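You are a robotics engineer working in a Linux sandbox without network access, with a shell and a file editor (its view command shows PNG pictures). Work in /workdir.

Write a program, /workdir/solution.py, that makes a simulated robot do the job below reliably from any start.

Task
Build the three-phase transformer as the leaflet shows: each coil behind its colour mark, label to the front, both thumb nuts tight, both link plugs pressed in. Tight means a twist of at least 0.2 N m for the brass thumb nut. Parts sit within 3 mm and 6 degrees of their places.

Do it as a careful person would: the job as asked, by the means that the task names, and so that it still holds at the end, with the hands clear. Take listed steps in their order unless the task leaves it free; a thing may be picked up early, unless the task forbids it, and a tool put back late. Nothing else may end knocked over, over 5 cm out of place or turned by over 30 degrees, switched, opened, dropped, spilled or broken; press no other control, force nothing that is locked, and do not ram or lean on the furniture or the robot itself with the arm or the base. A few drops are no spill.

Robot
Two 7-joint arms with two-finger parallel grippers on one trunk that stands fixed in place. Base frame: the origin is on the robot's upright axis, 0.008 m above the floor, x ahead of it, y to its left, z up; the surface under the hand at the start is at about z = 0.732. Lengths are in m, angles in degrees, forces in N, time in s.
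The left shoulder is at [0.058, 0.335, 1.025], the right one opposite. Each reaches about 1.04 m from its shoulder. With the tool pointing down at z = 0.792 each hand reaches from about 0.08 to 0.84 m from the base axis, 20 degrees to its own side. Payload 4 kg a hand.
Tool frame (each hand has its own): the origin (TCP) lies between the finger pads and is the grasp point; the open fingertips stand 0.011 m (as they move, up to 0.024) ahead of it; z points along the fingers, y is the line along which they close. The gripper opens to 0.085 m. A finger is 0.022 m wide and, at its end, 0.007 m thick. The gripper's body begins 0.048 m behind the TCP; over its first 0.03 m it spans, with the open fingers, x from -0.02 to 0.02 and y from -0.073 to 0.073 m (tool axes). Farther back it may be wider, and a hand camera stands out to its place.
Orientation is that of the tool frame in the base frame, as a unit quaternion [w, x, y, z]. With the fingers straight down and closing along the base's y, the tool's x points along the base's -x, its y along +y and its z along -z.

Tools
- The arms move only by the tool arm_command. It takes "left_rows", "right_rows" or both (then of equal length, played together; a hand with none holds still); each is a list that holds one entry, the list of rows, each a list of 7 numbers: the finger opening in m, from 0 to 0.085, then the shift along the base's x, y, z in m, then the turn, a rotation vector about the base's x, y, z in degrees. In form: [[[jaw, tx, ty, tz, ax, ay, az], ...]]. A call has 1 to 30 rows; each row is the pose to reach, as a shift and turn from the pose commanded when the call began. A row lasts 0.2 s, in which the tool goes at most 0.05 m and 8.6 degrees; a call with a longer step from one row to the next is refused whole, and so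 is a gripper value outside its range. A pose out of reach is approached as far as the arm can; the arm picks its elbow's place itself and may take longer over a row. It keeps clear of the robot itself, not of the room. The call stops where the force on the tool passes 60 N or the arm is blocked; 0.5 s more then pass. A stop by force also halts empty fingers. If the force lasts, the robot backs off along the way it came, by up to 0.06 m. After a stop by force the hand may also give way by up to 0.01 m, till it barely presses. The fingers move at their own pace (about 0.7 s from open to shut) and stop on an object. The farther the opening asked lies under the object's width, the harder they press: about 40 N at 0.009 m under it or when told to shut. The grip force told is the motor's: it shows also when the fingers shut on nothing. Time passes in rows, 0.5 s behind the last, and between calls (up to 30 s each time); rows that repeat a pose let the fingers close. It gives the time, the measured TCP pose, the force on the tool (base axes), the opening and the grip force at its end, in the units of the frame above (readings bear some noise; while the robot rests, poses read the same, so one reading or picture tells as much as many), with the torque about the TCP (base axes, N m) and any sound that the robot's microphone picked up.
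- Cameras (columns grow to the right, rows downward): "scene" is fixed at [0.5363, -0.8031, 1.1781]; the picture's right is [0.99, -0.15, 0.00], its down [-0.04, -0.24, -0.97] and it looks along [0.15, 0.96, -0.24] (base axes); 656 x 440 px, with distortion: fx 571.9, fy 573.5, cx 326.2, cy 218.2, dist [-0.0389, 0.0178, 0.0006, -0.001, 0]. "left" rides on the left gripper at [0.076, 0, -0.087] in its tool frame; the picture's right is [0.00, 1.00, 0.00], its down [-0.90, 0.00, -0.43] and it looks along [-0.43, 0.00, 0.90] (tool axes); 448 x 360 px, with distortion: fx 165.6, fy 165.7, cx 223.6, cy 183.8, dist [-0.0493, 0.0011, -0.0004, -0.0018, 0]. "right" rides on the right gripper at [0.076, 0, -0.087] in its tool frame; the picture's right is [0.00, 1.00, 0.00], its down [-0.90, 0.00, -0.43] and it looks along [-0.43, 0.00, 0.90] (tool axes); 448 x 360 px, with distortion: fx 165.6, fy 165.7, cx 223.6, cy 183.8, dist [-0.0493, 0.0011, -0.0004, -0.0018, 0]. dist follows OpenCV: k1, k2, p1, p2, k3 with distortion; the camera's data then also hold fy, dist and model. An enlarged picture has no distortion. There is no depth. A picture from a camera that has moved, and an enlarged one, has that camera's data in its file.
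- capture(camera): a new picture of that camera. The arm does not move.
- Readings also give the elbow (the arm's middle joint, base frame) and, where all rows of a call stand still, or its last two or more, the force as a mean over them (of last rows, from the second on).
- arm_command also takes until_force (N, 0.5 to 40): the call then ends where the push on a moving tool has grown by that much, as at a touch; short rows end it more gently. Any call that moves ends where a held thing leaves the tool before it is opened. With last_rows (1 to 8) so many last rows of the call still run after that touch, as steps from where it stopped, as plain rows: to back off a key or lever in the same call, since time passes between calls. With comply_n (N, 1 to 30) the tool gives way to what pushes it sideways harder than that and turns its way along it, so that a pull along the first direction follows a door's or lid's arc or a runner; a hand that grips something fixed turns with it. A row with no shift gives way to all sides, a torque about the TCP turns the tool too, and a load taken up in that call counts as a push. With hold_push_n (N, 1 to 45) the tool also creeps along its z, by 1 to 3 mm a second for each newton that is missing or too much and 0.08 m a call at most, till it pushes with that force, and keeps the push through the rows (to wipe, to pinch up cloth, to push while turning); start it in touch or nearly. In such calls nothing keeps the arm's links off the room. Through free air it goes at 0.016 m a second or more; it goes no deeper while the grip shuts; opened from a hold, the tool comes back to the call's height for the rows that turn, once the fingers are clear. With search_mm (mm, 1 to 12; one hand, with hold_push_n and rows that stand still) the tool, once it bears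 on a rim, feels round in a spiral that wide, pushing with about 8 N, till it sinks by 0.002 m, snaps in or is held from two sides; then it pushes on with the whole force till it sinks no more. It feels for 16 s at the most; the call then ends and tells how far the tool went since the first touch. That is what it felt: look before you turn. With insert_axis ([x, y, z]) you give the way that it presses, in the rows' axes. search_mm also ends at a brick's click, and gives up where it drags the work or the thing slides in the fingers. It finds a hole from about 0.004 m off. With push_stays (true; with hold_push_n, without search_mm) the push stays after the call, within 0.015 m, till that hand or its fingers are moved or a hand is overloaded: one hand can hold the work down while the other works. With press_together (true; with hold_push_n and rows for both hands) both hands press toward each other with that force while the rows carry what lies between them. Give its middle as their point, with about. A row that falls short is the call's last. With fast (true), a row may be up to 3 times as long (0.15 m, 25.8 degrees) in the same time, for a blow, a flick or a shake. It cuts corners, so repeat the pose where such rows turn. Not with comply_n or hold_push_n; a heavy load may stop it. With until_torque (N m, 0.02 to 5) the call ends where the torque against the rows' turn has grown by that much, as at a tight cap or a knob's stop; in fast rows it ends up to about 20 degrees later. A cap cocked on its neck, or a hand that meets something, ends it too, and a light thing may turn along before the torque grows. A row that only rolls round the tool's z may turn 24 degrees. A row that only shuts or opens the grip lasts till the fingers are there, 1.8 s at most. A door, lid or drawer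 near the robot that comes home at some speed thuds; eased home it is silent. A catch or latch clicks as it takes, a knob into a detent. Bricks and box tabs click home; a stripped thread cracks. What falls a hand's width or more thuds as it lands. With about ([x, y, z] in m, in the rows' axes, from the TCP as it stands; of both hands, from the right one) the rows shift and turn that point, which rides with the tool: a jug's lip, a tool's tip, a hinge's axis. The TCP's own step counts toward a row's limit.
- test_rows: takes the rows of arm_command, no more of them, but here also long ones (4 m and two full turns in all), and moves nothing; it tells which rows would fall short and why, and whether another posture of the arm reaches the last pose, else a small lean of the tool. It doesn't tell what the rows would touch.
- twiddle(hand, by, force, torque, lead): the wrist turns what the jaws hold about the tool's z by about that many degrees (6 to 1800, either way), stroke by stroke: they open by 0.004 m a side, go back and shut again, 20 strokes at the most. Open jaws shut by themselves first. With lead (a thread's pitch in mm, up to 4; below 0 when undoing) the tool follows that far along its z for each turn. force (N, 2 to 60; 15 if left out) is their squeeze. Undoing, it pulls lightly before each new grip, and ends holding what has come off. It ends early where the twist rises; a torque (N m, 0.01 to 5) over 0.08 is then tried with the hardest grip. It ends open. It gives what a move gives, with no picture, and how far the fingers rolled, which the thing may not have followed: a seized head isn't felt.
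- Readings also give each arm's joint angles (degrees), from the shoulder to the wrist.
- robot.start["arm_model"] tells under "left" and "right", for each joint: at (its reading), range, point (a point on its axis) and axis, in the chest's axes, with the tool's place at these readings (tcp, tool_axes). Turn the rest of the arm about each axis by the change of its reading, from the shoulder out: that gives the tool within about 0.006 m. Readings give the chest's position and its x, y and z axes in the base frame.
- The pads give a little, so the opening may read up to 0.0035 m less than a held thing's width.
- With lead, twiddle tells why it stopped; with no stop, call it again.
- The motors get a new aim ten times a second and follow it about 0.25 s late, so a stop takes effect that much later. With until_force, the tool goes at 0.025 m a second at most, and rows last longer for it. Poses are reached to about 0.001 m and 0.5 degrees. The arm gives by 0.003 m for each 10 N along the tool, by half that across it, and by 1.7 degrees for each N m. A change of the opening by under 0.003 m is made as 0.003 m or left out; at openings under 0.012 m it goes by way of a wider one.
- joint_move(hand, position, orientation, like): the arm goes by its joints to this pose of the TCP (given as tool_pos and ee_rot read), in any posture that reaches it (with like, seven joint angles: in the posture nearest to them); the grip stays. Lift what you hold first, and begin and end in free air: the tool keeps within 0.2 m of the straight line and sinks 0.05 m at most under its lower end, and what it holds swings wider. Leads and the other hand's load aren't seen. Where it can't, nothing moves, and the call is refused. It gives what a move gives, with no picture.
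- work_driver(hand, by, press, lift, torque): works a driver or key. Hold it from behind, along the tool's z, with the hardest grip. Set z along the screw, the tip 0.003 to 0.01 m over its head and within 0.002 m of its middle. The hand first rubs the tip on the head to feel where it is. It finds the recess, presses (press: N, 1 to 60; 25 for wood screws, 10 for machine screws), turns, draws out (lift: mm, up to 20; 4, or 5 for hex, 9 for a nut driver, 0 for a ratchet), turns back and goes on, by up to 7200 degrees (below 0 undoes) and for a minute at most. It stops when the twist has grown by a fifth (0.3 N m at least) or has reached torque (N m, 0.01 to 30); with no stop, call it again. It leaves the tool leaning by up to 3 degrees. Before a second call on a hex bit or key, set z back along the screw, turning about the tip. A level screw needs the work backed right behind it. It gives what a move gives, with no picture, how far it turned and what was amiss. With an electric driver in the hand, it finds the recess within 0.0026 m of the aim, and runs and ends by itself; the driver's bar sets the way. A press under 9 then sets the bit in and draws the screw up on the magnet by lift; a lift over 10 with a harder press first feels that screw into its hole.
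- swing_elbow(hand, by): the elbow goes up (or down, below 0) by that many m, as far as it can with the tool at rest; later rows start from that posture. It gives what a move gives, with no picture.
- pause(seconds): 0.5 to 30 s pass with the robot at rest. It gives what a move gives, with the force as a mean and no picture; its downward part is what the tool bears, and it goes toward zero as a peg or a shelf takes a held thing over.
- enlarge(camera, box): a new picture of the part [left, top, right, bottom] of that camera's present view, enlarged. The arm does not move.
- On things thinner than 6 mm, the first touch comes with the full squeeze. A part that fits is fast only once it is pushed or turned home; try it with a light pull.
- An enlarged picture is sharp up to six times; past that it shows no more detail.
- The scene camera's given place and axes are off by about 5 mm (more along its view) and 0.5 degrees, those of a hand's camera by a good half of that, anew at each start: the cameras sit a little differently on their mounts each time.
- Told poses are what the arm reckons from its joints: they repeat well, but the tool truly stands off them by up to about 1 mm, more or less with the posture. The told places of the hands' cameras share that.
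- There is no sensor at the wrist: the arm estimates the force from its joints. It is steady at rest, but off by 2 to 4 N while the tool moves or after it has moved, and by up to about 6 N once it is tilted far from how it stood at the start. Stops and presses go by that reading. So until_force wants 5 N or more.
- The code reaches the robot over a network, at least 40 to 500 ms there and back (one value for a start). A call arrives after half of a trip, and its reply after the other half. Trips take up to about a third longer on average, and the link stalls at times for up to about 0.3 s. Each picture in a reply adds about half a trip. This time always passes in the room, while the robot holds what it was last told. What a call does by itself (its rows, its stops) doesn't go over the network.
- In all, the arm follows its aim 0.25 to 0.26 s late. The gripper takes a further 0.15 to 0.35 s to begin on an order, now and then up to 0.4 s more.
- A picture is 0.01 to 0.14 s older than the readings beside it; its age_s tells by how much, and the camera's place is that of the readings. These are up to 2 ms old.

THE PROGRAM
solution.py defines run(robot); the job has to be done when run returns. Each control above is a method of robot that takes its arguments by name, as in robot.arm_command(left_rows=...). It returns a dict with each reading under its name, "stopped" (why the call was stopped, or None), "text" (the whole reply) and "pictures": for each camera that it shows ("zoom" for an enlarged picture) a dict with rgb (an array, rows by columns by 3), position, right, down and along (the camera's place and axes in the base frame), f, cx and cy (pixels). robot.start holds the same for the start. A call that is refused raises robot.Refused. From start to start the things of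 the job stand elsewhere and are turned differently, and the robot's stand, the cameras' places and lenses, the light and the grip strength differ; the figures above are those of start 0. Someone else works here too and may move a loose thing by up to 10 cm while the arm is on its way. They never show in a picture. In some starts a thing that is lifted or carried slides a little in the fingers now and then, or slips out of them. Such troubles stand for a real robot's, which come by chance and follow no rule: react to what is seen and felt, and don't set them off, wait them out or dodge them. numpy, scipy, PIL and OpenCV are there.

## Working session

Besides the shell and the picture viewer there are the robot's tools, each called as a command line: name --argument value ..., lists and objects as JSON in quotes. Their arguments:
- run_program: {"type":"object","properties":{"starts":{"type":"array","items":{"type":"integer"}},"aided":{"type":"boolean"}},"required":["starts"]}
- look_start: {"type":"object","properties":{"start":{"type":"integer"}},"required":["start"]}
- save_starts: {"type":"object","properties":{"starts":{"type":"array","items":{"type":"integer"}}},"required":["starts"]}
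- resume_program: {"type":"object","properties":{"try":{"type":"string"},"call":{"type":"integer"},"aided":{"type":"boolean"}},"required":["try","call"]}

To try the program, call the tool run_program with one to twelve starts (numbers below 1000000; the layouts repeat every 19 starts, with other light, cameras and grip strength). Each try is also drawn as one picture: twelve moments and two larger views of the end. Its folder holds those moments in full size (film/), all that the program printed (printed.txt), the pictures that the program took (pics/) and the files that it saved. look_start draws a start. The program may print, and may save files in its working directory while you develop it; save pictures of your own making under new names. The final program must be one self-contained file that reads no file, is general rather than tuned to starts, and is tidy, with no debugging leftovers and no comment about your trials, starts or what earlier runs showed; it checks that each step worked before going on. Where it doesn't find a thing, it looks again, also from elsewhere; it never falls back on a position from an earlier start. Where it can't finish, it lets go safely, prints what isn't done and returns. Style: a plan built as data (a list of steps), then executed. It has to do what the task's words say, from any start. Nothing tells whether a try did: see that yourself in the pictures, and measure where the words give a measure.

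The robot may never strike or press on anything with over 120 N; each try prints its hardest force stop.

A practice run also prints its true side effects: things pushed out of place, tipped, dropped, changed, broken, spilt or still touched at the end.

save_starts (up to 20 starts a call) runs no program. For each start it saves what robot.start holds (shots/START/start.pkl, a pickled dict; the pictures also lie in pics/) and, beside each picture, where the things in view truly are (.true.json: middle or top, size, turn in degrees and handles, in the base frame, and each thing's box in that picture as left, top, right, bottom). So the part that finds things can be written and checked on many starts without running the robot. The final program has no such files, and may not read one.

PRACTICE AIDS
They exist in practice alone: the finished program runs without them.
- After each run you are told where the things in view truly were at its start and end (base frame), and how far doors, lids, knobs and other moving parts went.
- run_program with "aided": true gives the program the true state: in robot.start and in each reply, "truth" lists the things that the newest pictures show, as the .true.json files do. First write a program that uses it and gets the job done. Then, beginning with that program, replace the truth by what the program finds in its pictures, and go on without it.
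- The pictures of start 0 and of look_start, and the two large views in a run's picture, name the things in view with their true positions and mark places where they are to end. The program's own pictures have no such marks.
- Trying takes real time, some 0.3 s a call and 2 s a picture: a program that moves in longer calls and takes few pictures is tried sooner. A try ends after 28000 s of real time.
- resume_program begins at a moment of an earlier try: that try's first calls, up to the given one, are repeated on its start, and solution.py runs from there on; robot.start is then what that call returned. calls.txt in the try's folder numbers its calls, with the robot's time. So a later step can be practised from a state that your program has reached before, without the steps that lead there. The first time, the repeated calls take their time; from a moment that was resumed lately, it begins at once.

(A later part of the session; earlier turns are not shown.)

```bash
cd /workdir && ls && wc -l src/* && grep -n "sits" src/dev.py dev.py 2>/dev/null; grep "Could not" runs/018_*/log.txt | cut -c1-220
```

```text
bf.py
br.py
build.py
dev.py
dims.py
dims_base.py
dims_f.py
dims_nut.py
dims_parts.py
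dims_plug.py
ed.py
lay.py
lg.sh
mk.sh
mont.py
off.py
pics
pp.sh
runs
sec.sh
sheet.py
shots
solution.py
src
src_v1
start0
t1.py
t10.py
t2.py
t3.py
t4.py
t5.py
t6.py
t7.py
t8.py
t9.py
tmp
tri.py
xlib.py
   16 src/00_head.py
  105 src/10_geometry.py
  193 src/20_shapes.py
  182 src/30_arm.py
  350 src/40_sight.py
  177 src/45_parts.py
   36 src/50_hand.py
  258 src/60_bench.py
  285 src/70_worker.py
  196 src/80_plan.py
 1798 total
dev.py:53:_wrap(Fit,'sits',lambda r,s,b:norm((inv(b.base@s.seat)@s.part.frame)[:3,3])<.02 and _log('sits',r,_md(step_between(np.eye(4),inv(b.base@s.seat)@s.part.frame))))
runs/018_start12/log.txt:[54 p25 t122] PRINT Could not put the green coil on its limb: the green coil has moved
runs/018_start17/log.txt:[80 p35 t175] PRINT Could not put the red coil on its limb: the red coil has moved
runs/018_start3/log.txt:[34 p15 t78] PRINT Could not put the yellow coil on its limb: the fingers missed the yellow coil
runs/018_start4/log.txt:[36 p15 t74] PRINT Could not put the yellow coil on its limb: a move ended early (stopped in row 10 (left hand): the held thing left the tool; the commanded pose is now the measured one)
runs/018_start4/log.txt:[94 p40 t198] PRINT Could not put the red coil on its limb: the red coil has moved
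runs/018_start6/log.txt:[81 p35 t155] PRINT Could not put the red coil on its limb: a move ended early (stopped in row 6 (left hand): the held thing left the tool; the commanded pose is now the measured one)
runs/018_start7/log.txt:[78 p30 t164] PRINT Could not put the green coil on its limb: a move ended early (stopped in row 5 (left hand): the held thing left the tool; the commanded pose is now the measured one)
runs/018_start7/log.txt:[86 p33 t180] PRINT Could not put the green coil on its limb: the green coil has moved
```

```bash
cd /workdir && cat src/00_head* src/10_geometry* src/20_shapes* src/30_arm*
```

```text
"""Builds the three-phase transformer kit.

The hand cameras find the base and the parts by fitting their shapes to enlarged pictures.
make_plan lists the leaflet's steps; run carries them out, and each step checks its own result.
"""

import copy
import dataclasses
import functools
import itertools

import cv2
import numpy as np
from numpy.linalg import inv, norm
from scipy.optimize import least_squares
from scipy.spatial.transform import Rotation
# ---------------------------------------------------------------------------
# Geometry. A pose is a 4 x 4 matrix; lengths are in metres, angles in degrees.
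# ---------------------------------------------------------------------------

MM = 0.001
UP = np.array([0.0, 0.0, 1.0])
CUBE = np.array(list(itertools.product((-1.0, 1.0), repeat=3)))


def pose(position=(0, 0, 0), axes=np.eye(3)):
    result = np.eye(4)
    result[:3, :3], result[:3, 3] = axes, position
    return result


def turn(axis, angle):
    return pose(axes=Rotation.from_euler(axis, angle, degrees=True).as_matrix())


def shift(x=0.0, y=0.0, z=0.0):
    return pose((x, y, z))


def apply(frame, points):
    return np.asarray(points) @ frame[:3, :3].T + frame[:3, 3]


def nudged(frame, step):
    """The pose shifted by step[:3] and turned in place by the rotation vector step[3:] (rad)."""
    return pose(frame[:3, 3] + step[:3], Rotation.from_rotvec(step[3:]).as_matrix() @ frame[:3, :3])


def step_between(first, second):
    spin = Rotation.from_matrix(second[:3, :3] @ first[:3, :3].T).as_rotvec()
    return np.r_[second[:3, 3] - first[:3, 3], spin]


def apart(first, second):
    """Distance and angle between two poses."""
    step = step_between(first, second)
    return norm(step[:3]), np.degrees(norm(step[3:]))


def wrap(angle):
    return (angle + 180.0) % 360.0 - 180.0


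def heading(vector):
    return np.degrees(np.arctan2(vector[1], vector[0]))


def tilt(frame):
    return np.degrees(np.arccos(np.clip(frame[2, 2], -1, 1)))


def swing(source, target):
    """The shortest rotation vector that takes one unit vector to another."""
    axis = np.cross(source, target)
    return axis / max(norm(axis), 1e-12) * np.arctan2(norm(axis), np.dot(source, target))


def box(x, y, z):
    """A box from its three ranges in mm, as (pose of its middle, half sizes)."""
    ranges = np.array([x, y, z], float) * MM
    return pose(ranges.mean(1)), np.abs(ranges[:, 1] - ranges[:, 0]) / 2


def placed(frame, boxes):
    return [(frame @ middle, half) for middle, half in boxes]


def corners(boxes):
    return np.vstack([apply(middle, CUBE * half) for middle, half in boxes])


def skin(boxes, spacing):
    """Points spread over the faces of boxes."""
    result = []
    for middle, half in boxes:
        ticks = [np.linspace(-1, 1, int(np.ceil(2 * size / spacing)) + 1) for size in half]
        grid = np.stack(np.meshgrid(*ticks), -1).reshape(-1, 3)
        result.append(apply(middle, grid[np.abs(grid).max(1) == 1] * half))
    return np.vstack(result)


def clearance(points, boxes):
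    """Each point's distance from the nearest box (below 0 inside it)."""
    result = np.ones(len(points))
    for middle, half in boxes:
        over = np.abs((points - middle[:3, 3]) @ middle[:3, :3]) - half
        result = np.minimum(result, norm(np.maximum(over, 0), axis=1) + np.minimum(over.max(1), 0))
    return result


def hidden(eye, points, boxes, margin=0.0):
    """Which points have a box, grown by the margin, between them and the eye."""
    result = np.zeros(len(points), bool)
    for middle, half in boxes:
        origin = (eye - middle[:3, 3]) @ middle[:3, :3]
        rays = (points - eye) @ middle[:3, :3] + 1e-12
        size = np.maximum(half + margin, 0)
        first, second = (-size - origin) / rays, (size - origin) / rays
        enter, leave = np.minimum(first, second).max(1), np.maximum(first, second).min(1)
        result |= (enter < leave) & (enter < 1) & (leave > 0)
    return result
# ---------------------------------------------------------------------------
# The kit's shapes, given in mm. Each has x along the transformer, y to its back
# and z up from its own underside.
# ---------------------------------------------------------------------------

SIDES = (-1, 1)
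COLOURS = ("mat", "red", "green", "yellow", "blue", "orange", "brass", "iron", "white", "pin", "hole",
           "holder", "glossy green")
LIMB_X = {"yellow": -62, "green": 0, "red": 62}
CORE_Y, RAIL_TOP, LIMB_TOP, BAR_TOP = 20, 38, 94, 123
STUD_X, STUD_TOP, THREAD_TOP, PITCH = 97, 135, 129, 1.0
BAR_HEIGHT, LIP = 15, 11
SOCKET_X, SOCKET_Y, SOCKET_TOP = 27, -50, 30
PIN_X, PIN_LENGTH, PLUG_HEIGHT = 9.5, 11, 35
HOLDER_X, HOLDER_TOP = 25, 20


def line(start, end, spacing=2.5):
    """Edge samples: rows of a point and the edge's direction there."""
    start, way = np.array(start, float), np.subtract(end, start)
    count = max(int(norm(way) / spacing), 2)
    parts = (np.arange(count)[:, None] + 0.5) / count
    return np.c_[(start + parts * way) * MM, np.tile(way / norm(way), (count, 1))]


def rectangle(x, y, z, half_x, half_y, spacing=2.5):
    ends = [(x + i * half_x, y + j * half_y, z) for i, j in ((-1, -1), (1, -1), (1, 1), (-1, 1))]
    return np.vstack([line(ends[k - 1], ends[k], spacing) for k in range(4)])


def uprights(x, y, heights, half_x, half_y, spacing=2.5):
    return np.vstack([line(*[(x + i * half_x, y + j * half_y, z) for z in heights], spacing)
                      for i in SIDES for j in SIDES])


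def circle(x, y, z, radius, count=24):
    angles = np.arange(count) * 2 * np.pi / count
    cos, sin = np.cos(angles), np.sin(angles)
    return np.c_[np.c_[x + radius * cos, y + radius * sin, z + 0 * cos] * MM, -sin, cos, 0 * cos]


def disc(radius, heights):
    """A cylinder as a fan of boxes."""
    strip = [box((-0.97 * radius, 0.97 * radius), (-0.26 * radius, 0.26 * radius), heights)]
    return [placed(turn("z", angle), strip)[0] for angle in range(0, 180, 30)]


def facets(solids, spacing):
    """Small cells that cover the outside of the boxes: middles, and normals as long as their area."""
    points, normals = [], []
    for index, (middle, half) in enumerate(solids):
        counts = np.ceil(2 * half / spacing).astype(int)
        for axis, side in itertools.product(range(3), SIDES):
            ticks = [[side] if k == axis else (2 * np.arange(n) + 1) / n - 1 for k, n in enumerate(counts)]
            cells = apply(middle, np.stack(np.meshgrid(*ticks), -1).reshape(-1, 3) * half)
            normal = side * middle[:3, axis]
            bare = (clearance(cells + 1e-5 * normal, solids) > 0) & (clearance(cells, solids[:index]) > 1e-6)
            points.append(cells[bare])
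            normals.append(np.tile(normal * 4 * half.prod() / half[axis] / len(cells), (bare.sum(), 1)))
    return np.vstack(points), np.vstack(normals)


class Shape:
    """How a thing looks: solid boxes, sharp edges, upright round rods and the colour of its faces."""

    def __init__(self, solids, edges, paint, grain, rods=(), painted=None, phases=(0,)):
        self.solids, self.edges, self.rods, self.phases = solids, np.vstack(edges), rods, phases
        self.corners = corners(solids)
        self.middle = (self.corners.min(0) + self.corners.max(0)) / 2
        self.radius = norm(self.corners - self.middle, axis=1).max()
        self.cells, self.normals = facets(painted or solids, grain * MM)
        self.paint = np.array([COLOURS.index(paint(*cell / MM)) for cell in self.cells])

    def outline(self, eye):
        """The edges, with the flanks of the rods as an eye at this place sees them."""
        edges = [self.edges]
        for x, y, heights, radius in self.rods:
            way = eye[:2] / MM - (x, y)
            for side in SIDES:
                angle = np.arctan2(way[1], way[0]) + side * np.arccos(min(radius / norm(way), 1))
                ends = [(x + radius * np.cos(angle), y + radius * np.sin(angle), z) for z in heights]
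                edges.append(line(*ends, spacing=radius ** 2 / 8))
        return np.vstack(edges)


def base_shape():
    def paint(x, y, z):
        for colour, middle in LIMB_X.items():
            if abs(x - middle) < 20 and abs(y + 18) < 10:
                return colour
        return "white" if abs(y + 51) < 10 and (abs(x) < 10 or 58 < abs(x) < 94) else "iron"

    sockets = [i * SOCKET_X + j * PIN_X for i in SIDES for j in SIDES]
    studs = [side * STUD_X for side in SIDES]
    solids = [box((-115, 115), (-72, 72), (0, 14)), box((-84, 84), (-3, 43), (14, RAIL_TOP))]
    solids += [box((x - 12, x + 12), (8, 32), (14, LIMB_TOP - 1.5)) for x in LIMB_X.values()]
    solids += [box((x - 6.5, x + 6.5), (-56.5, -43.5), (14, SOCKET_TOP)) for x in sockets]
    edges = [rectangle(side * 76, -52, 14, 18.05, 9.1) for side in SIDES]
    edges += [circle(x, SOCKET_Y, SOCKET_TOP, radius) for x in sockets for radius in (3.45, 4.65)]
    for x in LIMB_X.values():
        edges += [rectangle(x, -18, 14, 20, 10), rectangle(x, CORE_Y, LIMB_TOP, 10.5, 10.5),
                  uprights(x, CORE_Y, (45, 91), 12, 12, 4)]
    rods = []
    for x in studs:
        edges += [circle(x, CORE_Y, STUD_TOP, 2, 16)]
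        rods += [(x, CORE_Y, (40, 110), 4.95), (x, CORE_Y, (115, 133.5), 2.97)]
    return Shape(solids, edges, paint, 5, rods, painted=[box((-105, 105), (-68, -5), (13.9, 14))])


def holder_shape():
    def paint(x, y, z):
        return "holder" if z > 1 else "mat"

    tubes = [(i * HOLDER_X, j * PIN_X) for i in SIDES for j in SIDES]
    solids = [box((-41, 41), (-23, 23), (0, 8))]
    solids += [box((x - 7, x + 7), (y - 7, y + 7), (8, HOLDER_TOP)) for x, y in tubes]
    edges = [rectangle(0, 0, z, 42, 24) for z in (1.2, 6.8)]
    edges += [circle(x, y, HOLDER_TOP, radius, 12) for x, y in tubes for radius in (2.3, 4.65)]
    return Shape(solids, edges, paint, 4, painted=[solids[0], box((-54, 54), (-36, 36), (-0.1, 0))])


def coil_shape(colour):
    def paint(x, y, z):
        if z > 52 and abs(x) < 20 and abs(y + 19.5) < 4.5:
            return colour
        if abs(z - 26.2) > 23.2:
            return "iron"
        if abs(z - 26.2) > 15:
            return "orange"
        if y < -24 and abs(x) < 17 and abs(z - 26.2) < 10:
            return "white"
        return "glossy green" if colour == "green" else colour

    solids = [box((-25, 25), (-25, 25), (3, 49.4))]
    solids += [box((-26, 26), (-26, 26), heights) for heights in ((0, 3), (49.4, 52.4))]
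    edges = [rectangle(0, 0, z, 26, 26) for z in (0, 3, 49.4, 52.4)]
    edges += [rectangle(0, 0, 52.4, 12.6, 12.6, 1.5), rectangle(0, -19.5, 52.4, 20, 4.5, 1.5),
              rectangle(0, 0, 0, 14, 14), uprights(0, 0, (10, 42), 25, 25)]
    return Shape(solids, edges, paint, 3.3)


def yoke_shape():
    edges = [rectangle(0, 0, z, 74, 12) for z in (0, 24)] + [uprights(0, 0, (0, 24), 74, 12)]
    return Shape([box((-74, 74), (-12, 12), (0, 24))], edges, lambda x, y, z: "iron", 5)


def bar_shape():
    solids = [box((-110, 110), (-16.5, 16.5), (LIP, BAR_HEIGHT))]
    solids += [box((-74, 74), (side * 13, side * 16.5), (0, LIP)) for side in SIDES]
    edges = [rectangle(0, 0, z, 109.9, 16.4) for z in (LIP + 0.1, BAR_HEIGHT - 0.1)]
    for side in SIDES:
        edges += [circle(side * STUD_X, 0, z, 4.3, 32) for z in (LIP, BAR_HEIGHT)]
        edges += [line((-74, side * 16.5, 0), (74, side * 16.5, 0))]
    return Shape(solids, edges, lambda x, y, z: "blue", 6)


def nut_shape():
    def paint(x, y, z):
        return "hole" if np.hypot(x, y) < 3 else "brass"

    def knurl(z, radius):
        points = [apply(turn("z", 7.5 * k), (radius * (1, 0.95)[k % 2], 0, z)) for k in range(48)]
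        return np.vstack([line(points[k - 1], points[k]) for k in range(48)])

    low, top, bevel = 5, 16, 0.8
    edges = [circle(0, 0, z, 3.25, 32) for z in (0, top)] + [circle(0, 0, 0, 7.5, 40)]
    edges += [knurl(top, 13 - bevel), knurl(top - bevel, 13), knurl(low + bevel, 13), knurl(low, 13 - bevel)]
    solids = disc(12.4, (low + bevel, top - bevel)) + disc(11.7, (low, top)) + disc(7.4, (0, low))
    return Shape(solids, edges, paint, 2.2, painted=disc(12.4, (low, top)) + solids[-6:], phases=(0, -5, 5))


def plug_shape():
    def paint(x, y, z):
        if z > PLUG_HEIGHT - 0.1 and abs(x) < 9.5 and abs(y) < 0.9:
            return "pin"
        return "orange" if z > PIN_LENGTH - 0.1 else "pin"

    middle, half, bevel = np.array([0, 0, 23]), np.array([15.5, 6.5, 12]), 2
    pins = [side * PIN_X for side in SIDES]
    solids = [(pose(middle * MM), (half - bevel * (1 - axis)) * MM) for axis in np.eye(3)]
    solids += [box((x - 1.5, x + 1.5), (-1.5, 1.5), (0, PIN_LENGTH)) for x in pins]
    edges = [rectangle(0, 0, PLUG_HEIGHT + 0.2, 9.55, 0.9, 0.8)]
    for face, across, along in itertools.permutations(np.eye(3)):
        for i, j in itertools.product(SIDES, SIDES):
            ends = [middle + i * face * half + (j * across + k * along) * (half - bevel) for k in SIDES]
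            edges.append(line(*ends, spacing=1.5))
    return Shape(solids, edges, paint, 2, [(x, 0, (2, 10.5), 2) for x in pins])


BASE, HOLDER, YOKE, BAR = base_shape(), holder_shape(), yoke_shape(), bar_shape()
NUT, PLUG = nut_shape(), plug_shape()
STUDS = [box((x - r, x + r), (CORE_Y - r, CORE_Y + r), (14, top))
         for x in (-STUD_X, STUD_X) for r, top in ((5, 112), (3, STUD_TOP))]
# ---------------------------------------------------------------------------
# The arm
# ---------------------------------------------------------------------------

OPEN = 0.085
POINTING_DOWN = turn("x", 180)
PAD_BOXES, FINGER_BOXES = 4, 10


class Setback(Exception):
    """A step went wrong in a way that a new attempt may mend."""


def fingertip(opening):
    """How far the fingertips stand ahead of the TCP at this opening."""
    return np.sqrt(0.0572 ** 2 - (opening / 2 - 0.0051) ** 2) - 0.0326


def gripper(opening):
    """The hand as boxes in the tool frame; the pads come first, then fingers and palm."""
    gap, tip = opening / 2 / MM, fingertip(opening) / MM

    def link(side, start, end, breadth):
        start, end = np.array([0, side * start[0], start[1]]), np.array([0, side * end[0], end[1]])
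        frame = pose((start + end) / 2 * MM) @ turn("x", heading((end - start)[1:]))
        return frame, np.array([breadth, norm(end - start) / 2 + 6, 6.5]) * MM

    boxes = [box((-11, 11), (side * gap, side * (gap + 6.5)), (tip - 38, tip)) for side in SIDES]
    boxes += [box((-8.5, 8.5), (side * (gap + 6), side * (gap + 13)), (tip - 44, tip - 6)) for side in SIDES]
    boxes += [link(side, (gap + 7, tip - 45), (13, -77), 19) for side in SIDES]
    boxes += [link(side, (gap + 24, tip - 50), (56 + np.sqrt(gap), tip - 87 - gap / 4), 14.5) for side in SIDES]
    return boxes + [
        box((-15, 15), (-26, 26), (-70, -47)),
        box((-15, 15), (-56, 56), (-100, -66)),
        box((-38, 38), (-38, 38), (-140, -100)),
        box((-46, 46), (-46, 46), (-340, -140)),
        box((-54, -30), (-17, 17), (-118, -82)),
        box((38, 77), (-46, 46), (-162, -137)),
        box((62, 98), (-14, 14), (-115, -81)),
    ]


def lean_and_yaw(frame):
    """A tool pose's lean from straight down (rotation vector) and the heading of its x axis."""
    lean = swing(-UP, frame[:3, 2])
    return lean, heading(Rotation.from_rotvec(-lean).apply(frame[:3, 0]))


def tool_pose(position, yaw, lean=np.zeros(3)):
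    return pose(position, Rotation.from_rotvec(lean).as_matrix()) @ turn("z", yaw) @ POINTING_DOWN


class Arm:
    """One arm: its readings, what it can reach, and moves to absolute poses."""

    def __init__(self, robot, side):
        self.robot, self.side, self.reading = robot, side, robot.start
        model = robot.start["arm_model"][side]
        joints = np.array(model["point"])
        self.shoulder = joints[1] + robot.start["chest position"]
        self.outward = np.sign(self.shoulder[1])
        self.upper_arm = norm(joints[3] - joints[1])
        self.forearm = norm(joints[5] - joints[3])
        self.length = norm(model["tcp"] - joints[5])
        self.roll_sign = -np.sign(model["axis"][6] @ (model["tcp"] - joints[5]))
        self.aim, self.jaw, self.heard = self.pose, OPEN, ""

    def read(self, name):
        return np.array(self.reading[f"{self.side}_{name}"])

    @property
    def pose(self):
        w, x, y, z = self.read("ee_rot")
        return pose(self.read("tool_pos"), Rotation.from_quat([x, y, z, w]).as_matrix())

    @property
    def force(self):
        return self.read("contact_force")

    @property
    def opening(self):
        return max(float(self.read("grip_width")), 0.0)

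    def bearing(self, point):
        return heading(point - self.shoulder)

    def reaches(self, frames, spare=0.008):
        """Whether a tool pose, or each of many, suits elbow and wrist and is clear of the waiting arm."""
        span = frames[..., :3, 3] - self.length * frames[..., :3, 2] - self.shoulder
        length = norm(span, axis=-1, keepdims=True)
        along = span / length
        above = UP - along * along[..., 2:]
        above /= norm(above, axis=-1, keepdims=True)
        cosine = (length ** 2 + self.forearm ** 2 - self.upper_arm ** 2) / (2 * length * self.forearm)
        forearm = cosine * along - np.sqrt(np.maximum(1 - cosine ** 2, 0)) * above
        return ((length[..., 0] > 0.26 + spare) & (length[..., 0] < self.upper_arm + self.forearm - spare)
                & (self.outward * frames[..., 1, 3] > -0.22)
                & ((forearm * frames[..., :3, 2]).sum(-1) > np.cos(np.radians(112))))

    def within_reach(self, frame, pivot=None):
        """The pose, leant about the pivot just enough for the arm to reach it."""
        pivot = frame[:3, 3] if pivot is None else pivot
        hinge = pose(pivot) @ turn("z", self.bearing(pivot))
        for angle in sorted(range(-60, 40, 2), key=abs):
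            leant = hinge @ turn("y", angle) @ inv(hinge) @ frame
            if self.reaches(leant):
                return leant
        return frame

    def route(self, stops, pace):
        """Row poses through the stops; the tool rolls the way that the wrist has room for."""
        joints = self.read("joint angles")
        roll, here, rows = self.roll_sign * (joints[4] + joints[6]), self.aim, []
        for stop in stops:
            (lean, yaw), (next_lean, next_yaw) = lean_and_yaw(here), lean_and_yaw(stop)
            start, end = here[:3, 3], stop[:3, 3]
            yaw = self.bearing(start) + roll + wrap(yaw - self.bearing(start) - roll)
            roll = yaw + wrap(next_yaw - yaw) - self.bearing(end)
            if abs(roll) > 185 and abs(wrap(next_yaw - yaw)) > 20:
                roll = wrap(roll)
            spin = self.bearing(end) + roll - yaw
            sweep = abs(spin) + np.degrees(norm(next_lean - lean))
            count = int(max(norm(end - start) / pace, sweep / 8)) + 1
            for part in np.arange(1, count + 1) / count:
                rows.append(tool_pose(start + part * (end - start), yaw + part * spin,
                                      lean + part * (next_lean - lean)))
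            here = stop
        return rows

    def rows(self, frames):
        steps = [step_between(self.aim, frame) for frame in frames]
        rows = [np.r_[self.jaw, step[:3], np.degrees(step[3:])].tolist() for step in steps]
        return {f"{self.side}_rows": [rows]}

    def play(self, frames, **options):
        """Runs row poses; returns why they ended early, or None."""
        for first in range(0, len(frames), 21):
            batch = frames[first:first + 21]
            self.reading = self.robot.arm_command(**self.rows(batch), **options)
            self.heard += str(self.reading.get("heard", ""))
            short = "".join(str(why) for name, why in self.reading.items() if "out of reach" in name)
            if self.reading["stopped"] or short:
                self.aim = self.pose
                return self.reading["stopped"] or f"out of reach: {short}"
            self.aim = batch[-1]
        return None

    def move(self, *stops, pace=0.04, **options):
        """Moves through free air and comes to rest."""
        frames = self.route(stops, pace)
        stopped = self.play(frames + frames[-1:], **options)
        if stopped:
            raise Setback(f"a move ended early ({stopped})")
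        distance, angle = apart(self.aim, self.pose)
        trust = 1.0 if distance > 1.2 * MM or angle > 0.5 else 0.4
        self.aim = nudged(self.aim, trust * step_between(self.aim, self.pose))

    def feel(self, goal, force, pace=0.004):
        """Moves toward the goal until the push has grown by this force; returns why it stopped."""
        return self.play(self.route([goal], pace), until_force=force)

    def sink(self, goal, force):
        """Pushes down toward the goal with this force; returns how far above it the tool ends."""
        self.feel(shift(z=-(3 + force / 2) * MM) @ goal, force)
        return self.pose[2, 3] - goal[2, 3]

    def grope(self):
        """Feels round for the hole under what the fingers hold."""
        self.play([self.aim] * 2, hold_push_n=9, search_mm=3, insert_axis=[0, 0, -1])
        self.aim = self.pose

    def twiddle(self, turns, **options):
        """Screws what lies between the fingers down, or up; returns why it stopped, or None."""
        way = 1 if turns > 0 else -1
        self.reading = self.robot.twiddle(hand=self.side, by=way * max(360 * abs(turns), 10), lead=way * PITCH,
                                          **options)
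        self.aim, self.jaw = self.pose, self.opening
        return self.reading["stopped"]

    def grip(self, opening):
        self.jaw = float(np.clip(opening, 0, OPEN))
        self.play([self.aim] * 3)
```

```bash
cd /workdir && cat src/40_sight* src/45_parts*
```

```text
# ---------------------------------------------------------------------------
# Pictures, and fitting shapes to them
# ---------------------------------------------------------------------------

MAT_TINT = np.array([0.70, 1.0, 0.81])


def camera_pose(picture):
    axes = np.column_stack([picture[name] for name in ("right", "down", "along")])
    return pose(picture["position"], Rotation.from_matrix(axes).as_matrix())


def sample(image, pixels):
    """The image's values at an array of pixel positions, 0 outside it."""
    flat = pixels.reshape(-1, pixels.shape[-2], 2).astype(np.float32)
    return cv2.remap(image, flat, None, cv2.INTER_LINEAR).reshape(pixels.shape[:-1] + image.shape[2:])


def round_kernel(radius):
    return cv2.getStructuringElement(cv2.MORPH_ELLIPSE, (2 * int(round(radius)) + 1,) * 2)


def ramp(values, low, high):
    return np.clip((values - low) / (high - low), 0, 1)


def mat_tint(pictures):
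    """The green mat's colour in these pictures, with its green channel as 1."""
    pixels = np.vstack([rgb[::4, ::4].reshape(-1, 3) for rgb in pictures]).astype(float)
    red, green, blue = pixels.T
    mat = pixels[(green > 1.12 * red) & (green > 1.02 * blue) & (green > 40) & (green < 248)]
    return np.median(mat / mat[:, 1:2], 0) if len(mat) else MAT_TINT


def classify(rgb, tint):
    """For each of COLOURS, how much each pixel looks like it (0 to 1)."""
    image = cv2.GaussianBlur(rgb.astype(np.float32), (0, 0), 0.8) * np.float32(MAT_TINT / tint / 255)
    hue, saturation, value = cv2.split(cv2.cvtColor(image, cv2.COLOR_RGB2HSV))

    def hued(middle, spread, least):
        return ramp(np.abs(wrap(hue - middle)), spread + 3, spread - 3) * ramp(saturation, 0.8 * least, 1.2 * least)

    matlike = hued(145, 22, 0.17) * ramp(saturation, 0.46, 0.38)
    light = value / (np.median(value[matlike > 0.9]) if (matlike > 0.9).mean() > 0.03 else 0.65)
    grey, dark = ramp(saturation, 0.24, 0.14), ramp(light, 0.36, 0.24)
    glare = hued(150, 35, 0.06) * ramp(value, 0.9, 0.96)
    maps = {
        "mat": np.maximum(matlike * (1 - dark), glare),
        "red": hued(-2, 15, 0.33),
        "green": hued(133, 15, 0.3) * ramp(saturation, 0.35, 0.43),
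        "yellow": hued(55, 13, 0.38),
        "blue": hued(215, 22, 0.28),
        "orange": np.maximum(hued(28, 15, 0.36), hued(38, 14, 0.2) * ramp(value, 0.9, 0.96)),
        "brass": np.maximum(hued(65, 33, 0.2), ramp(saturation, 0.2, 0.1) * ramp(light, 1.05, 1.3)),
        "iron": np.maximum(grey * ramp(light, 1.3, 1.05), dark),
        "white": grey * ramp(light, 0.55, 0.85),
        "pin": 0.4 * (1 - hued(28, 15, 0.36)) + 0.6 * grey,
        "hole": ramp(light, 0.85, 0.55),
    }
    maps["holder"] = np.maximum(maps["white"], 0.8 * maps["orange"])
    maps["glossy green"] = np.maximum(maps["green"], 0.65 * maps["mat"])
    return np.stack([maps[name] for name in COLOURS]).astype(np.float32)


class View:
    """An enlarged picture from the hand camera, with where the camera and the hand were."""

    def __init__(self, eye, picture, opening):
        self.eye, self.rgb, self.focus = eye, picture["rgb"], picture["f"]
        self.centre = np.array([picture["cx"], picture["cy"]]) - 0.5
        self.size = np.array(self.rgb.shape[1::-1])
        self.told, self.opening, self.load = camera_pose(picture), opening, []
        self.tone = cv2.GaussianBlur(np.sqrt(self.rgb.astype(np.float32) / 255 + 0.02), (0, 0), 0.8)

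    @property
    def camera(self):
        return self.told @ self.eye.correction

    @property
    def tool(self):
        return self.told @ inv(self.eye.mount)

    @property
    def hand(self):
        return placed(self.tool, gripper(self.opening)[:FINGER_BOXES]) + self.load

    def unblocked(self):
        return ~self.cover(self.hand, MM) & self.rgb.any(2)

    def evidence(self):
        """For each colour and pixel: from 1 (it is that colour) to -1 (it isn't), 0 behind the hand."""
        return (2 * classify(self.rgb, self.eye.tint) - 1) * self.unblocked

    def without(self, boxes):
        """The same view with these boxes blanked out."""
        view = copy.copy(self)
        view.evidence = self.evidence * ~self.cover(boxes, MM / 2)
        return view

    def looks_like(self, *colours):
        return self.evidence[[COLOURS.index(colour) for colour in colours]].max(0)

    def project(self, points, camera=None):
        camera = self.camera if camera is None else camera
        local = (points - camera[:3, 3]) @ camera[:3, :3]
        return self.centre + self.focus * local[..., :2] / np.maximum(local[..., 2:], 0.005)

    def scale(self, point):
        """Pixels per metre at this point."""
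        return self.focus / max((point - self.camera[:3, 3]) @ self.camera[:3, 2], 0.02)

    def shows(self, pixels, border=0):
        return ((pixels > border) & (pixels < self.size - 1 - border)).all(-1)

    def frames(self, boxes):
        """Whether the boxes are wholly in the picture."""
        return self.shows(self.project(corners(boxes))).all()

    def cover(self, boxes, margin=0.0):
        """The pixels that these boxes, grown by the margin, cover."""
        mask = np.zeros(self.rgb.shape[:2], np.uint8)
        for middle, half in boxes:
            pixels = np.clip(self.project(apply(middle, CUBE * (half + margin))), -9000, 9000)
            cv2.fillConvexPoly(mask, cv2.convexHull(np.round(pixels).astype(np.int32)), 1)
        return mask > 0


class Match:
    """A shape's visible edge samples in one view, with the edges that the picture has across each of them."""

    def __init__(self, view, shape, frame, reach, blockers):
        eye = view.camera[:3, 3]
        edges = shape.outline(apply(inv(frame), eye))
        points = apply(frame, edges[:, :3])
        self.reach = float(np.clip(np.round(reach * view.scale(apply(frame, shape.middle))), 2, 25))
        seen = view.shows(view.project(points), self.reach + 3)
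        seen &= ~hidden(eye, points, placed(frame, shape.solids), -0.25 * MM)
        seen &= ~hidden(eye, points, view.hand + blockers, 0.8 * MM)
        self.view, self.expected = view, int(seen.sum())
        self.points, self.normals, self.targets = np.zeros((0, 3)), np.zeros((0, 2)), np.zeros(0)
        self.strengths = None
        if self.expected:
            self.pair(frame, edges[seen])

    def pair(self, frame, edges):
        """Pairs each sample with the nearest clear edge."""
        pixels = self.view.project(apply(frame, edges[:, :3]))
        along = self.view.project(apply(frame, edges[:, :3] + 1e-4 * edges[:, 3:])) - pixels
        along /= norm(along, axis=1, keepdims=True) + 1e-12
        across = np.c_[-along[:, 1], along[:, 0]]
        offsets = np.arange(-self.reach - 1, self.reach + 1.1, 0.5)
        scan = pixels[:, None] + offsets[:, None] * across[:, None]
        profile = np.mean([sample(self.view.tone, scan + k * along[:, None]) for k in range(-2, 3)], 0)
        slope = norm(profile[:, 2:] - profile[:, :-2], axis=2)
        before, here, after, offsets = slope[:, :-2], slope[:, 1:-1], slope[:, 2:], offsets[2:-2]
        strengths = (here >= np.maximum(before, after)) * here / (here + 0.03)
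        merit = strengths * np.exp(-(offsets / self.reach) ** 2)
        best = np.arange(len(edges)), merit.argmax(1)
        curve = np.minimum(before[best] - 2 * here[best] + after[best], -1e-9)
        targets = (pixels * across).sum(1) + offsets[best[1]] + 0.25 * (before[best] - after[best]) / curve
        found = merit[best] > 0.22
        self.points, self.normals, self.targets = edges[found, :3], across[found], targets[found]
        self.strengths = strengths[found]

    def errors(self, frame, camera=None):
        return (self.view.project(apply(frame, self.points), camera) * self.normals).sum(1) - self.targets

    def residuals(self, frame):
        """The errors in pixels, with those of stray pairs damped."""
        errors, soft = self.errors(frame), self.reach / 4
        return np.sign(errors) * soft * np.sqrt(np.log1p((errors / soft) ** 2))

    def support(self, offsets, blur):
        """For each row of offsets (pixels across the samples): how much edge the samples meet there."""
        table = cv2.GaussianBlur(self.strengths, (0, 1), 2 * blur) * 5 * blur
        rows = np.broadcast_to(np.arange(len(table), dtype=np.float32), offsets.shape)
        return cv2.remap(table, 2 * (offsets + self.reach), rows, cv2.INTER_LINEAR).sum(1)


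def leeway(shifts, turns, frame=np.eye(4)):
    """How far a fit may stray: shifts in mm and turns in degrees, along and about the frame's axes."""
    sizes = np.r_[np.broadcast_to(shifts, 3) * MM, np.radians(np.broadcast_to(turns, 3))]
    return np.kron(np.eye(2), frame[:3, :3]) * sizes


def strayed(shape, frame, step):
    """The pose shifted, and turned about the shape's middle."""
    return nudged(frame @ shift(*shape.middle), step) @ shift(*-shape.middle)


def search_edges(views, shape, guess, slack, blockers):
    """The pose within the slack at which the most edge samples lie on edges, by a broad random search."""
    matches = [Match(view, shape, guess, 4 * MM, blockers) for view in views]
    matches = [match for match in matches if len(match.points)]
    if not matches:
        return guess
    gains = [np.float32([match.errors(strayed(shape, guess, step)) - match.errors(guess) for step in slack.T])
             for match in matches]
    random, count = np.random.default_rng(0), sum(match.expected for match in matches)
    steps = np.zeros((128, 6), np.float32)
    for size in np.geomspace(1, 0.04, 9):
        moves = random.standard_normal((len(steps), 1536 // len(steps), 6), np.float32) * float(size)
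        moves *= random.random(moves.shape) < 0.6
        moves[:, 0] = 0
        tried = steps[:, None] + moves
        support = sum(match.support(tried.reshape(-1, 6) @ gain, 0.6 + float(size))
                      for match, gain in zip(matches, gains))
        scores = support.reshape(tried.shape[:2]) / count - 0.002 * (tried ** 2).sum(2)
        order = np.argsort(-scores.max(1))[:int(0.75 * len(steps))]
        steps = tried[order, scores.argmax(1)[order]]
    return strayed(shape, guess, slack @ steps[0])


def fit_edges(views, shape, guess, slack, blockers, reaches=(2.5, 1.5, 0.8, 0.5)):
    """Refines a pose on the nearest edges; returns it with the share of edges that agree."""
    def residuals(steps):
        frame = strayed(shape, guess, slack @ steps)
        return np.concatenate([match.residuals(frame) for match in matches] + [steps])

    steps, frame = np.zeros(6), guess
    for reach in reaches:
        matches = [Match(view, shape, frame, reach * MM, blockers) for view in views]
        steps = least_squares(residuals, steps, method="lm", max_nfev=70).x
        frame = strayed(shape, guess, slack @ steps)
    agreeing = sum((np.abs(match.errors(frame)) < 1).sum() for match in matches)
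    return frame, agreeing / max(sum(match.expected for match in matches), 30)


def best_fit(fits):
    return max(fits, key=lambda fit: fit[1])


def fit_mount(views, eye, base, blockers):
    """Finds how the camera really sits on the hand from views of the base; returns the base's pose."""
    slacks = [leeway(4, 0.5), leeway(10, (0.05, 0.05, 3))] + [leeway(0.25, 0.04)] * len(views)
    slack = np.concatenate([np.diag(each) for each in slacks])
    start, steps = eye.correction, np.zeros(len(slack))

    def unpack(steps):
        mount, frame, *wobbles = (steps * slack).reshape(-1, 6)
        correction = start @ nudged(np.eye(4), mount)
        cameras = [nudged(view.told, wobble) @ correction for view, wobble in zip(views, wobbles)]
        return correction, nudged(base, frame), cameras

    def residuals(steps):
        _, frame, cameras = unpack(steps)
        return np.concatenate([match.errors(frame, camera)[close] for match, camera, close
                               in zip(matches, cameras, agreeing)] + [steps])

    def seen_in(view):
        guesses = [climb([view], BASE, [shift(z=rise * MM) @ base], leeway((5, 5, 0), 0))[0] for rise in (-7, 0, 7)]
        return best_fit(fit_edges([view], BASE, guess, leeway(5, 0.5), blockers, reaches=(4, 3, 1.5, 0.8))
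                        for guess in guesses + [base])[0]

    frames = [seen_in(view) for view in views]
    matches = [Match(view, BASE, frame, 0.8 * MM, blockers) for view, frame in zip(views, frames)]
    agreeing = [np.abs(match.errors(frame)) < 0.7 for match, frame in zip(matches, frames)]
    eye.correction, base, _ = unpack(least_squares(residuals, steps, method="lm").x)
    return base


def colour_score(views, shape, axes, middles, stride=1):
    """For many poses at once: the apparent area of the shape that has the right colour less the area
    that hasn't, and its whole apparent area."""
    cells, normals = np.float32(shape.cells - shape.middle)[::stride], np.float32(shape.normals)[::stride]
    paint = shape.paint[::stride]
    weights = np.where(paint == COLOURS.index("hole"), np.float32(5), np.float32(1))
    score = whole = 0
    for view in views:
        camera = view.camera
        turned = np.float32(camera[:3, :3].T @ axes)
        places = np.float32((middles - camera[:3, 3]) @ camera[:3, :3])
        local = turned @ cells.T + places[:, :, None]
        sight = -(places / norm(places, axis=1, keepdims=True) ** 3)[:, None] @ turned
        areas = np.maximum(sight[:, 0] @ normals.T, 0) * weights
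        pixels = (local[:, :2] / local[:, 2:]).transpose(0, 2, 1) * view.focus + np.float32(view.centre)
        for colour in np.unique(paint):
            chosen = paint == colour
            score += (sample(view.evidence[colour], pixels[:, chosen]) * areas[:, chosen]).sum(1)
        whole += areas.sum(1)
    return score, whole


def colour_fit(views, shape, frame):
    """How well the colours match at this pose, from -1 to 1."""
    score, whole = colour_score(views, shape, frame[None, :3, :3], apply(frame, shape.middle)[None])
    return float(score[0] / whole[0])


def climb(views, shape, frames, slack, keep=1, rounds=14):
    """Improves many poses by random steps, dropping the worse ones; returns the best few."""
    random, tries = np.random.default_rng(0), 10
    axes = np.array([frame[:3, :3] for frame in frames])
    middles = np.array([apply(frame, shape.middle) for frame in frames])
    for count in range(rounds):
        tries = min(max(tries, 240 // len(axes)), 60)
        steps = random.normal(size=(len(axes), tries, 6)) * 0.12 ** (count / rounds)
        steps *= random.random(steps.shape) < 0.6
        steps[:, 0] = 0
        steps = steps.reshape(-1, 6) @ slack.T
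        axes = Rotation.from_rotvec(steps[:, 3:]).as_matrix() @ np.repeat(axes, tries, 0)
        middles = np.repeat(middles, tries, 0) + steps[:, :3]
        scores = colour_score(views, shape, axes, middles, 5 if len(axes) > 400 else 1)[0].reshape(-1, tries)
        order = np.argsort(-scores.max(1))[:max(keep, int(0.55 * len(scores)))]
        best = order * tries + scores.argmax(1)[order]
        axes, middles = axes[best], middles[best]
    return [pose(middle, turned) @ shift(*-shape.middle) for turned, middle in zip(axes, middles)]


class Chart:
    """A level grid over a part of the bench, onto which views are drawn."""

    CELL = 2 * MM

    def __init__(self, frame, x_range, y_range):
        x, y = np.meshgrid(np.arange(*x_range, self.CELL), np.arange(*y_range, self.CELL))
        self.frame, self.points = frame, apply(frame, np.stack([x, y, 0 * x], -1))

    def draw(self, views, colours, height=0.0, known=()):
        """The mean evidence for any of the colours at this height; known things count against."""
        total, seen = 0, 0
        for view in views:
            pixels = view.project(self.points + height * UP)
            weight = np.where(view.cover(known, MM), np.float32(-0.1), np.float32(1))
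            total += sample(np.where(weight < 0, weight, view.looks_like(*colours)), pixels)
            seen += sample(np.abs(weight) * view.unblocked, pixels)
        return ((total - 0.05) / (seen + 0.05)).astype(np.float32)

    def spots(self, image, length, width, count):
        """The best places for a patch of this size that stands out from its surroundings."""
        reach = int((length / 2 + 0.015) / self.CELL)
        x, y = np.meshgrid(*[np.arange(-reach, reach + 1) * self.CELL] * 2)
        angles = np.arange(0, 180, 6) if length > 2 * width else [0]
        responses = []
        for angle in np.radians(angles):
            along, across = x * np.cos(angle) + y * np.sin(angle), y * np.cos(angle) - x * np.sin(angle)
            outside = np.hypot(np.maximum(np.abs(along) - (length - width) / 2, 0), across) - width / 2
            core, rim = outside < 0, np.abs(outside - 0.009) < 0.004
            kernel = np.float32(0.6 * core / core.sum() - 0.4 * rim / rim.sum())
            responses.append(cv2.filter2D(image, -1, kernel, borderType=cv2.BORDER_REPLICATE))
        best, turns, found = np.max(responses, 0), np.argmax(responses, 0), []
        while len(found) < count and best.max() > 0.15:
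            cell = np.unravel_index(best.argmax(), best.shape)
            spot = pose(self.points[cell], self.frame[:3, :3]) @ turn("z", angles[turns[cell]])
            found.append((best[cell], spot))
            near = np.abs(apply(inv(spot), self.points)[..., :2]) < (0.7 * length, 0.7 * width)
            best[near.all(-1)] = 0
        return found
# ---------------------------------------------------------------------------
# The loose parts: how they can lie, how they can be held and how they are found
# ---------------------------------------------------------------------------

UPRIGHT, HALF_TURN, UPSIDE_DOWN = np.eye(4), turn("z", 180), turn("x", 180)
ON_FACE = [turn("x", 90), turn("x", -90)]
ON_END = [turn("y", 90), turn("y", -90)]
FINGER_GAP = 5 * MM


@dataclasses.dataclass
class Faces:
    """Two opposite faces that the pads can hold, in mm and degrees."""

    heading: float      # of the line from one face to the other
    width: float        # between them
    breadth: float
    heights: tuple


@dataclasses.dataclass(eq=False)
class Kind:
    """What all parts of one kind share."""

    name: str
    shape: Shape
    colours: tuple      # what gives it away from afar
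    footprint: tuple    # length and width from above, in m
    least_match: float  # the match of colours and edges that counts as seeing it
    rests: list         # the ways it can lie on the mat
    alike: list         # turns that leave it the same
    similar: list       # moves that leave its outline nearly the same
    faces: list
    count: int = 1
    stands: list = dataclasses.field(default_factory=list)      # the ways it can stand in a holder

    def grasps(self):
        """All ways to hold it: the tool's poses in the part's frame, the widths and the flaws."""
        found = [grasp for faces in self.faces for grasp in grasps_on(self.shape, faces)]
        return [np.array(column) for column in zip(*found)]


def grasps_on(shape, faces):
    """Grasps on a pair of faces; a small or off-centre patch under the pads is a flaw."""
    width, (low, high) = faces.width * MM, faces.heights
    centre = shift(z=(low + high) / 2 * MM) @ turn("z", faces.heading - 90)
    x, z = np.meshgrid(np.arange(-10.5, 11), -np.arange(0.5, 36))
    pad = np.c_[x.ravel(), 0 * x.ravel(), z.ravel()] * MM
    surface, hand = skin(shape.solids[:3], 8 * MM), gripper(width)
    links, body = hand[PAD_BOXES:FINGER_BOXES - 2], hand[FINGER_BOXES - 2:]
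    spacing = max(min(high - low, faces.breadth) / 7, 2)
    for pitch, bite, aside in itertools.product(np.arange(-180, 180, 7.5), range(-2, 6), (0, -5, 5)):
        tips = turn("y", pitch) @ POINTING_DOWN @ shift(aside * MM, 0, bite * spacing * MM)
        points = apply(tips, pad) / MM
        patch = points[(np.abs(points[:, 0]) < faces.breadth / 2) & (np.abs(points[:, 2]) < (high - low) / 2)]
        if len(patch) < 55:
            continue
        flaw = 150 / len(patch) + norm(patch.mean(0)) / (1.5 * spacing + 3) + abs(aside) / 15
        for side in (UPRIGHT, HALF_TURN):
            hold = centre @ tips @ shift(z=-fingertip(width)) @ side
            held = apply(inv(hold), surface)
            if clearance(held, body).min() > 8 * MM and clearance(held, links).min() > 0:
                yield hold, width, flaw


def flipped(height):
    return shift(z=2 * height * MM) @ UPSIDE_DOWN


def coil_kind(colour):
    turns = [turn("z", angle) @ way for angle in range(0, 360, 90) for way in (UPRIGHT, flipped(26.2))]
    return Kind(f"{colour} coil", coil_shape(colour), (colour, "iron", "orange"), (0.052, 0.052), 1.0,
                [UPRIGHT, UPSIDE_DOWN] + ON_FACE + ON_END, [UPRIGHT], turns[1:],
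                [Faces(way, 52, 48, (0, 52)) for way in (0, 90)])


COILS = {colour: coil_kind(colour) for colour in LIMB_X}
IRON_YOKE = Kind("iron yoke", YOKE, ("iron",), (0.148, 0.024), 1.3, [UPRIGHT],
                 [UPRIGHT, HALF_TURN], [], [Faces(90, 24, 148, (1, 23))])
CLAMP_BAR = Kind("clamp bar", BAR, ("blue",), (0.21, 0.028), 1.0, [UPRIGHT, UPSIDE_DOWN] + ON_FACE,
                 [UPRIGHT, HALF_TURN], [flipped(7.5)], [Faces(90, 33, 148, (0, 15))])
THUMB_NUT = Kind("thumb nut", NUT, ("brass",), (0.024, 0.024), 0.9, [UPRIGHT, UPSIDE_DOWN] + ON_FACE,
                 [turn("z", way) for way in range(0, 360, 30)], [flipped(10.5)],
                 [Faces(way, 26, 12, (5, 16)) for way in range(0, 180, 30)], count=2)
LINK_PLUG = Kind("link plug", PLUG, ("orange",), (0.018, 0.018), 1.42, ON_FACE + ON_END + [UPSIDE_DOWN],
                 [UPRIGHT, HALF_TURN], [flipped(23)],
                 [Faces(0, 31, 11, (12, 34)), Faces(90, 13, 28, (12, 34))], count=2, stands=[UPRIGHT])
PLUG_HOLDER = Kind("plug holder", HOLDER, ("holder",), (0.084, 0.046), 1.0, [UPRIGHT], [UPRIGHT], [], [])


def resting(shape, spot, way):
    """The shape's pose when it lies this way with its middle over the spot."""
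    frame = way @ shift(*-shape.middle)
    return spot @ shift(z=-apply(frame, shape.corners)[:, 2].min()) @ frame


def levelled(shape, frame, level):
    """The pose with its most upright axis made quite upright, and on the mat if it nearly is."""
    axis = max((side * frame[:3, k] for k in range(3) for side in SIDES), key=lambda axis: axis[2])
    frame = nudged(frame @ shift(*shape.middle), np.r_[0, 0, 0, swing(axis, UP)]) @ shift(*-shape.middle)
    gap = apply(frame, shape.corners)[:, 2].min() - level
    return shift(z=-gap) @ frame if gap < 4.5 * MM else frame


def refine(views, shape, guess, slack, blockers):
    """An edge fit, with the sum of its colour match and its edge match."""
    starts = [search_edges(views, shape, guess @ turn("z", phase), slack, blockers) for phase in shape.phases]
    frame, edges = best_fit(fit_edges(views, shape, start, slack / 2, blockers, (0.8, 0.5, 0.5)) for start in starts)
    if len(shape.phases) > 1:
        frame = frame @ turn("z", heading(guess[:3, 0] @ frame[:3, :3]))
    return frame, edges + colour_fit(views, shape, frame)


def follow(views, shape, guess, slack, blockers):
    """The pose of a part that is at or near the guess, and how well it matches."""
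    def merit(fit):
        stray = norm(inv(slack) @ step_between(guess @ shift(*shape.middle), fit[0] @ shift(*shape.middle)))
        return fit[1] - 0.6 * colour_fit(views, shape, fit[0]) - min(0.02 * stray, 0.15)

    starts = [guess] + climb(views, shape, [guess] * 6, 2 * slack, 2)
    fits = [refine(views, shape, start, slack, blockers) for start in starts]
    for spread in (2, 1):
        fits.append(refine(views, shape, max(fits, key=merit)[0], spread * slack, blockers))
    return max(fits, key=merit)


def settle(views, kind, guesses, level, blockers):
    """The best fit from these guesses; it counts against a pose if it floats or is sunk into something."""
    def weighed(frame, match):
        points = apply(frame, kind.shape.edges[:, :3])
        gap = np.minimum(points[:, 2] - level, clearance(points, blockers)).min() / MM
        return frame, match - 0.15 * ramp(gap, 2.5, 4.5) - 0.5 * ramp(-gap, 2.5, 4.5)

    fit = best_fit(weighed(*refine(views, kind.shape, guess, leeway(3, 4), blockers)) for guess in guesses)
    if fit[1] < kind.least_match - 0.6:
        return fit
    guesses = [fit[0] @ move for move in [UPRIGHT] + kind.similar]
    fit = best_fit([fit] + [weighed(*refine(views, kind.shape, guess, leeway(3, 4), blockers)) for guess in guesses])
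    slack = leeway((2, 2, 0.3), (0.02, 0.02, 3))
    flat = weighed(*follow(views, kind.shape, levelled(kind.shape, fit[0], level), slack, blockers))
    return flat if flat[1] > fit[1] - 0.1 else fit


def recognise(views, kind, spot, level, blockers):
    """The best pose of a part near the spot, and how well it matches."""
    shape, slender, guesses = kind.shape, kind.footprint[0] > 2 * kind.footprint[1], []
    wide = leeway(np.array([1, 1, 0.7]) * (3 + 80 * shape.radius), 9)
    slack = leeway((10, 4, 2), (1, 1, 3), spot) if slender else wide
    for way in kind.rests + kind.stands:
        frames = [resting(shape, spot, turn("z", yaw) @ way) for yaw in range(0, 360, 180 if slender else 20)]
        guesses += climb(views, shape, frames, slack, 2)
    guesses.sort(key=lambda guess: -colour_fit(views, shape, guess))
    return settle(views, kind, guesses[:8], level, blockers)


def candidates(views, chart, kind, known, count):
    """Spots where a part of this kind may lie, each with its merit."""
    height = 1.3 * kind.shape.middle[2]
    image = chart.draw(views, kind.colours, height, known)
    if len(kind.colours) > 2:
        own = np.maximum(chart.draw(views, kind.colours[:1], height, known) + 0.8, 0)
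        image = (image + 1) * ramp(cv2.blur(own, (45, 45)), 0, 0.025) - 1
    return chart.spots(image, *kind.footprint, count)


def recognise_base(views, chart):
    """The base's pose from its yellow and red marks, or None."""
    marks = [[spot[:3, 3] for _, spot in chart.spots(chart.draw(views, [colour], 14 * MM), 0.041, 0.02, 8)]
             for colour in ("yellow", "red")]
    guesses = [pose((left + right) / 2) @ turn("z", heading(right - left)) @ shift(y=18 * MM)
               for left, right in itertools.product(*marks) if abs(norm(right - left) - 0.124) < 0.025]
    if not guesses:
        return None
    guess = climb(views, BASE, guesses, leeway(6, (0, 0, 3)))[0]
    frame, edges = fit_edges(views, BASE, guess, leeway(4, (0.01, 0.01, 2)), [], reaches=(4, 3))
    return frame if edges > 0.15 else None
```

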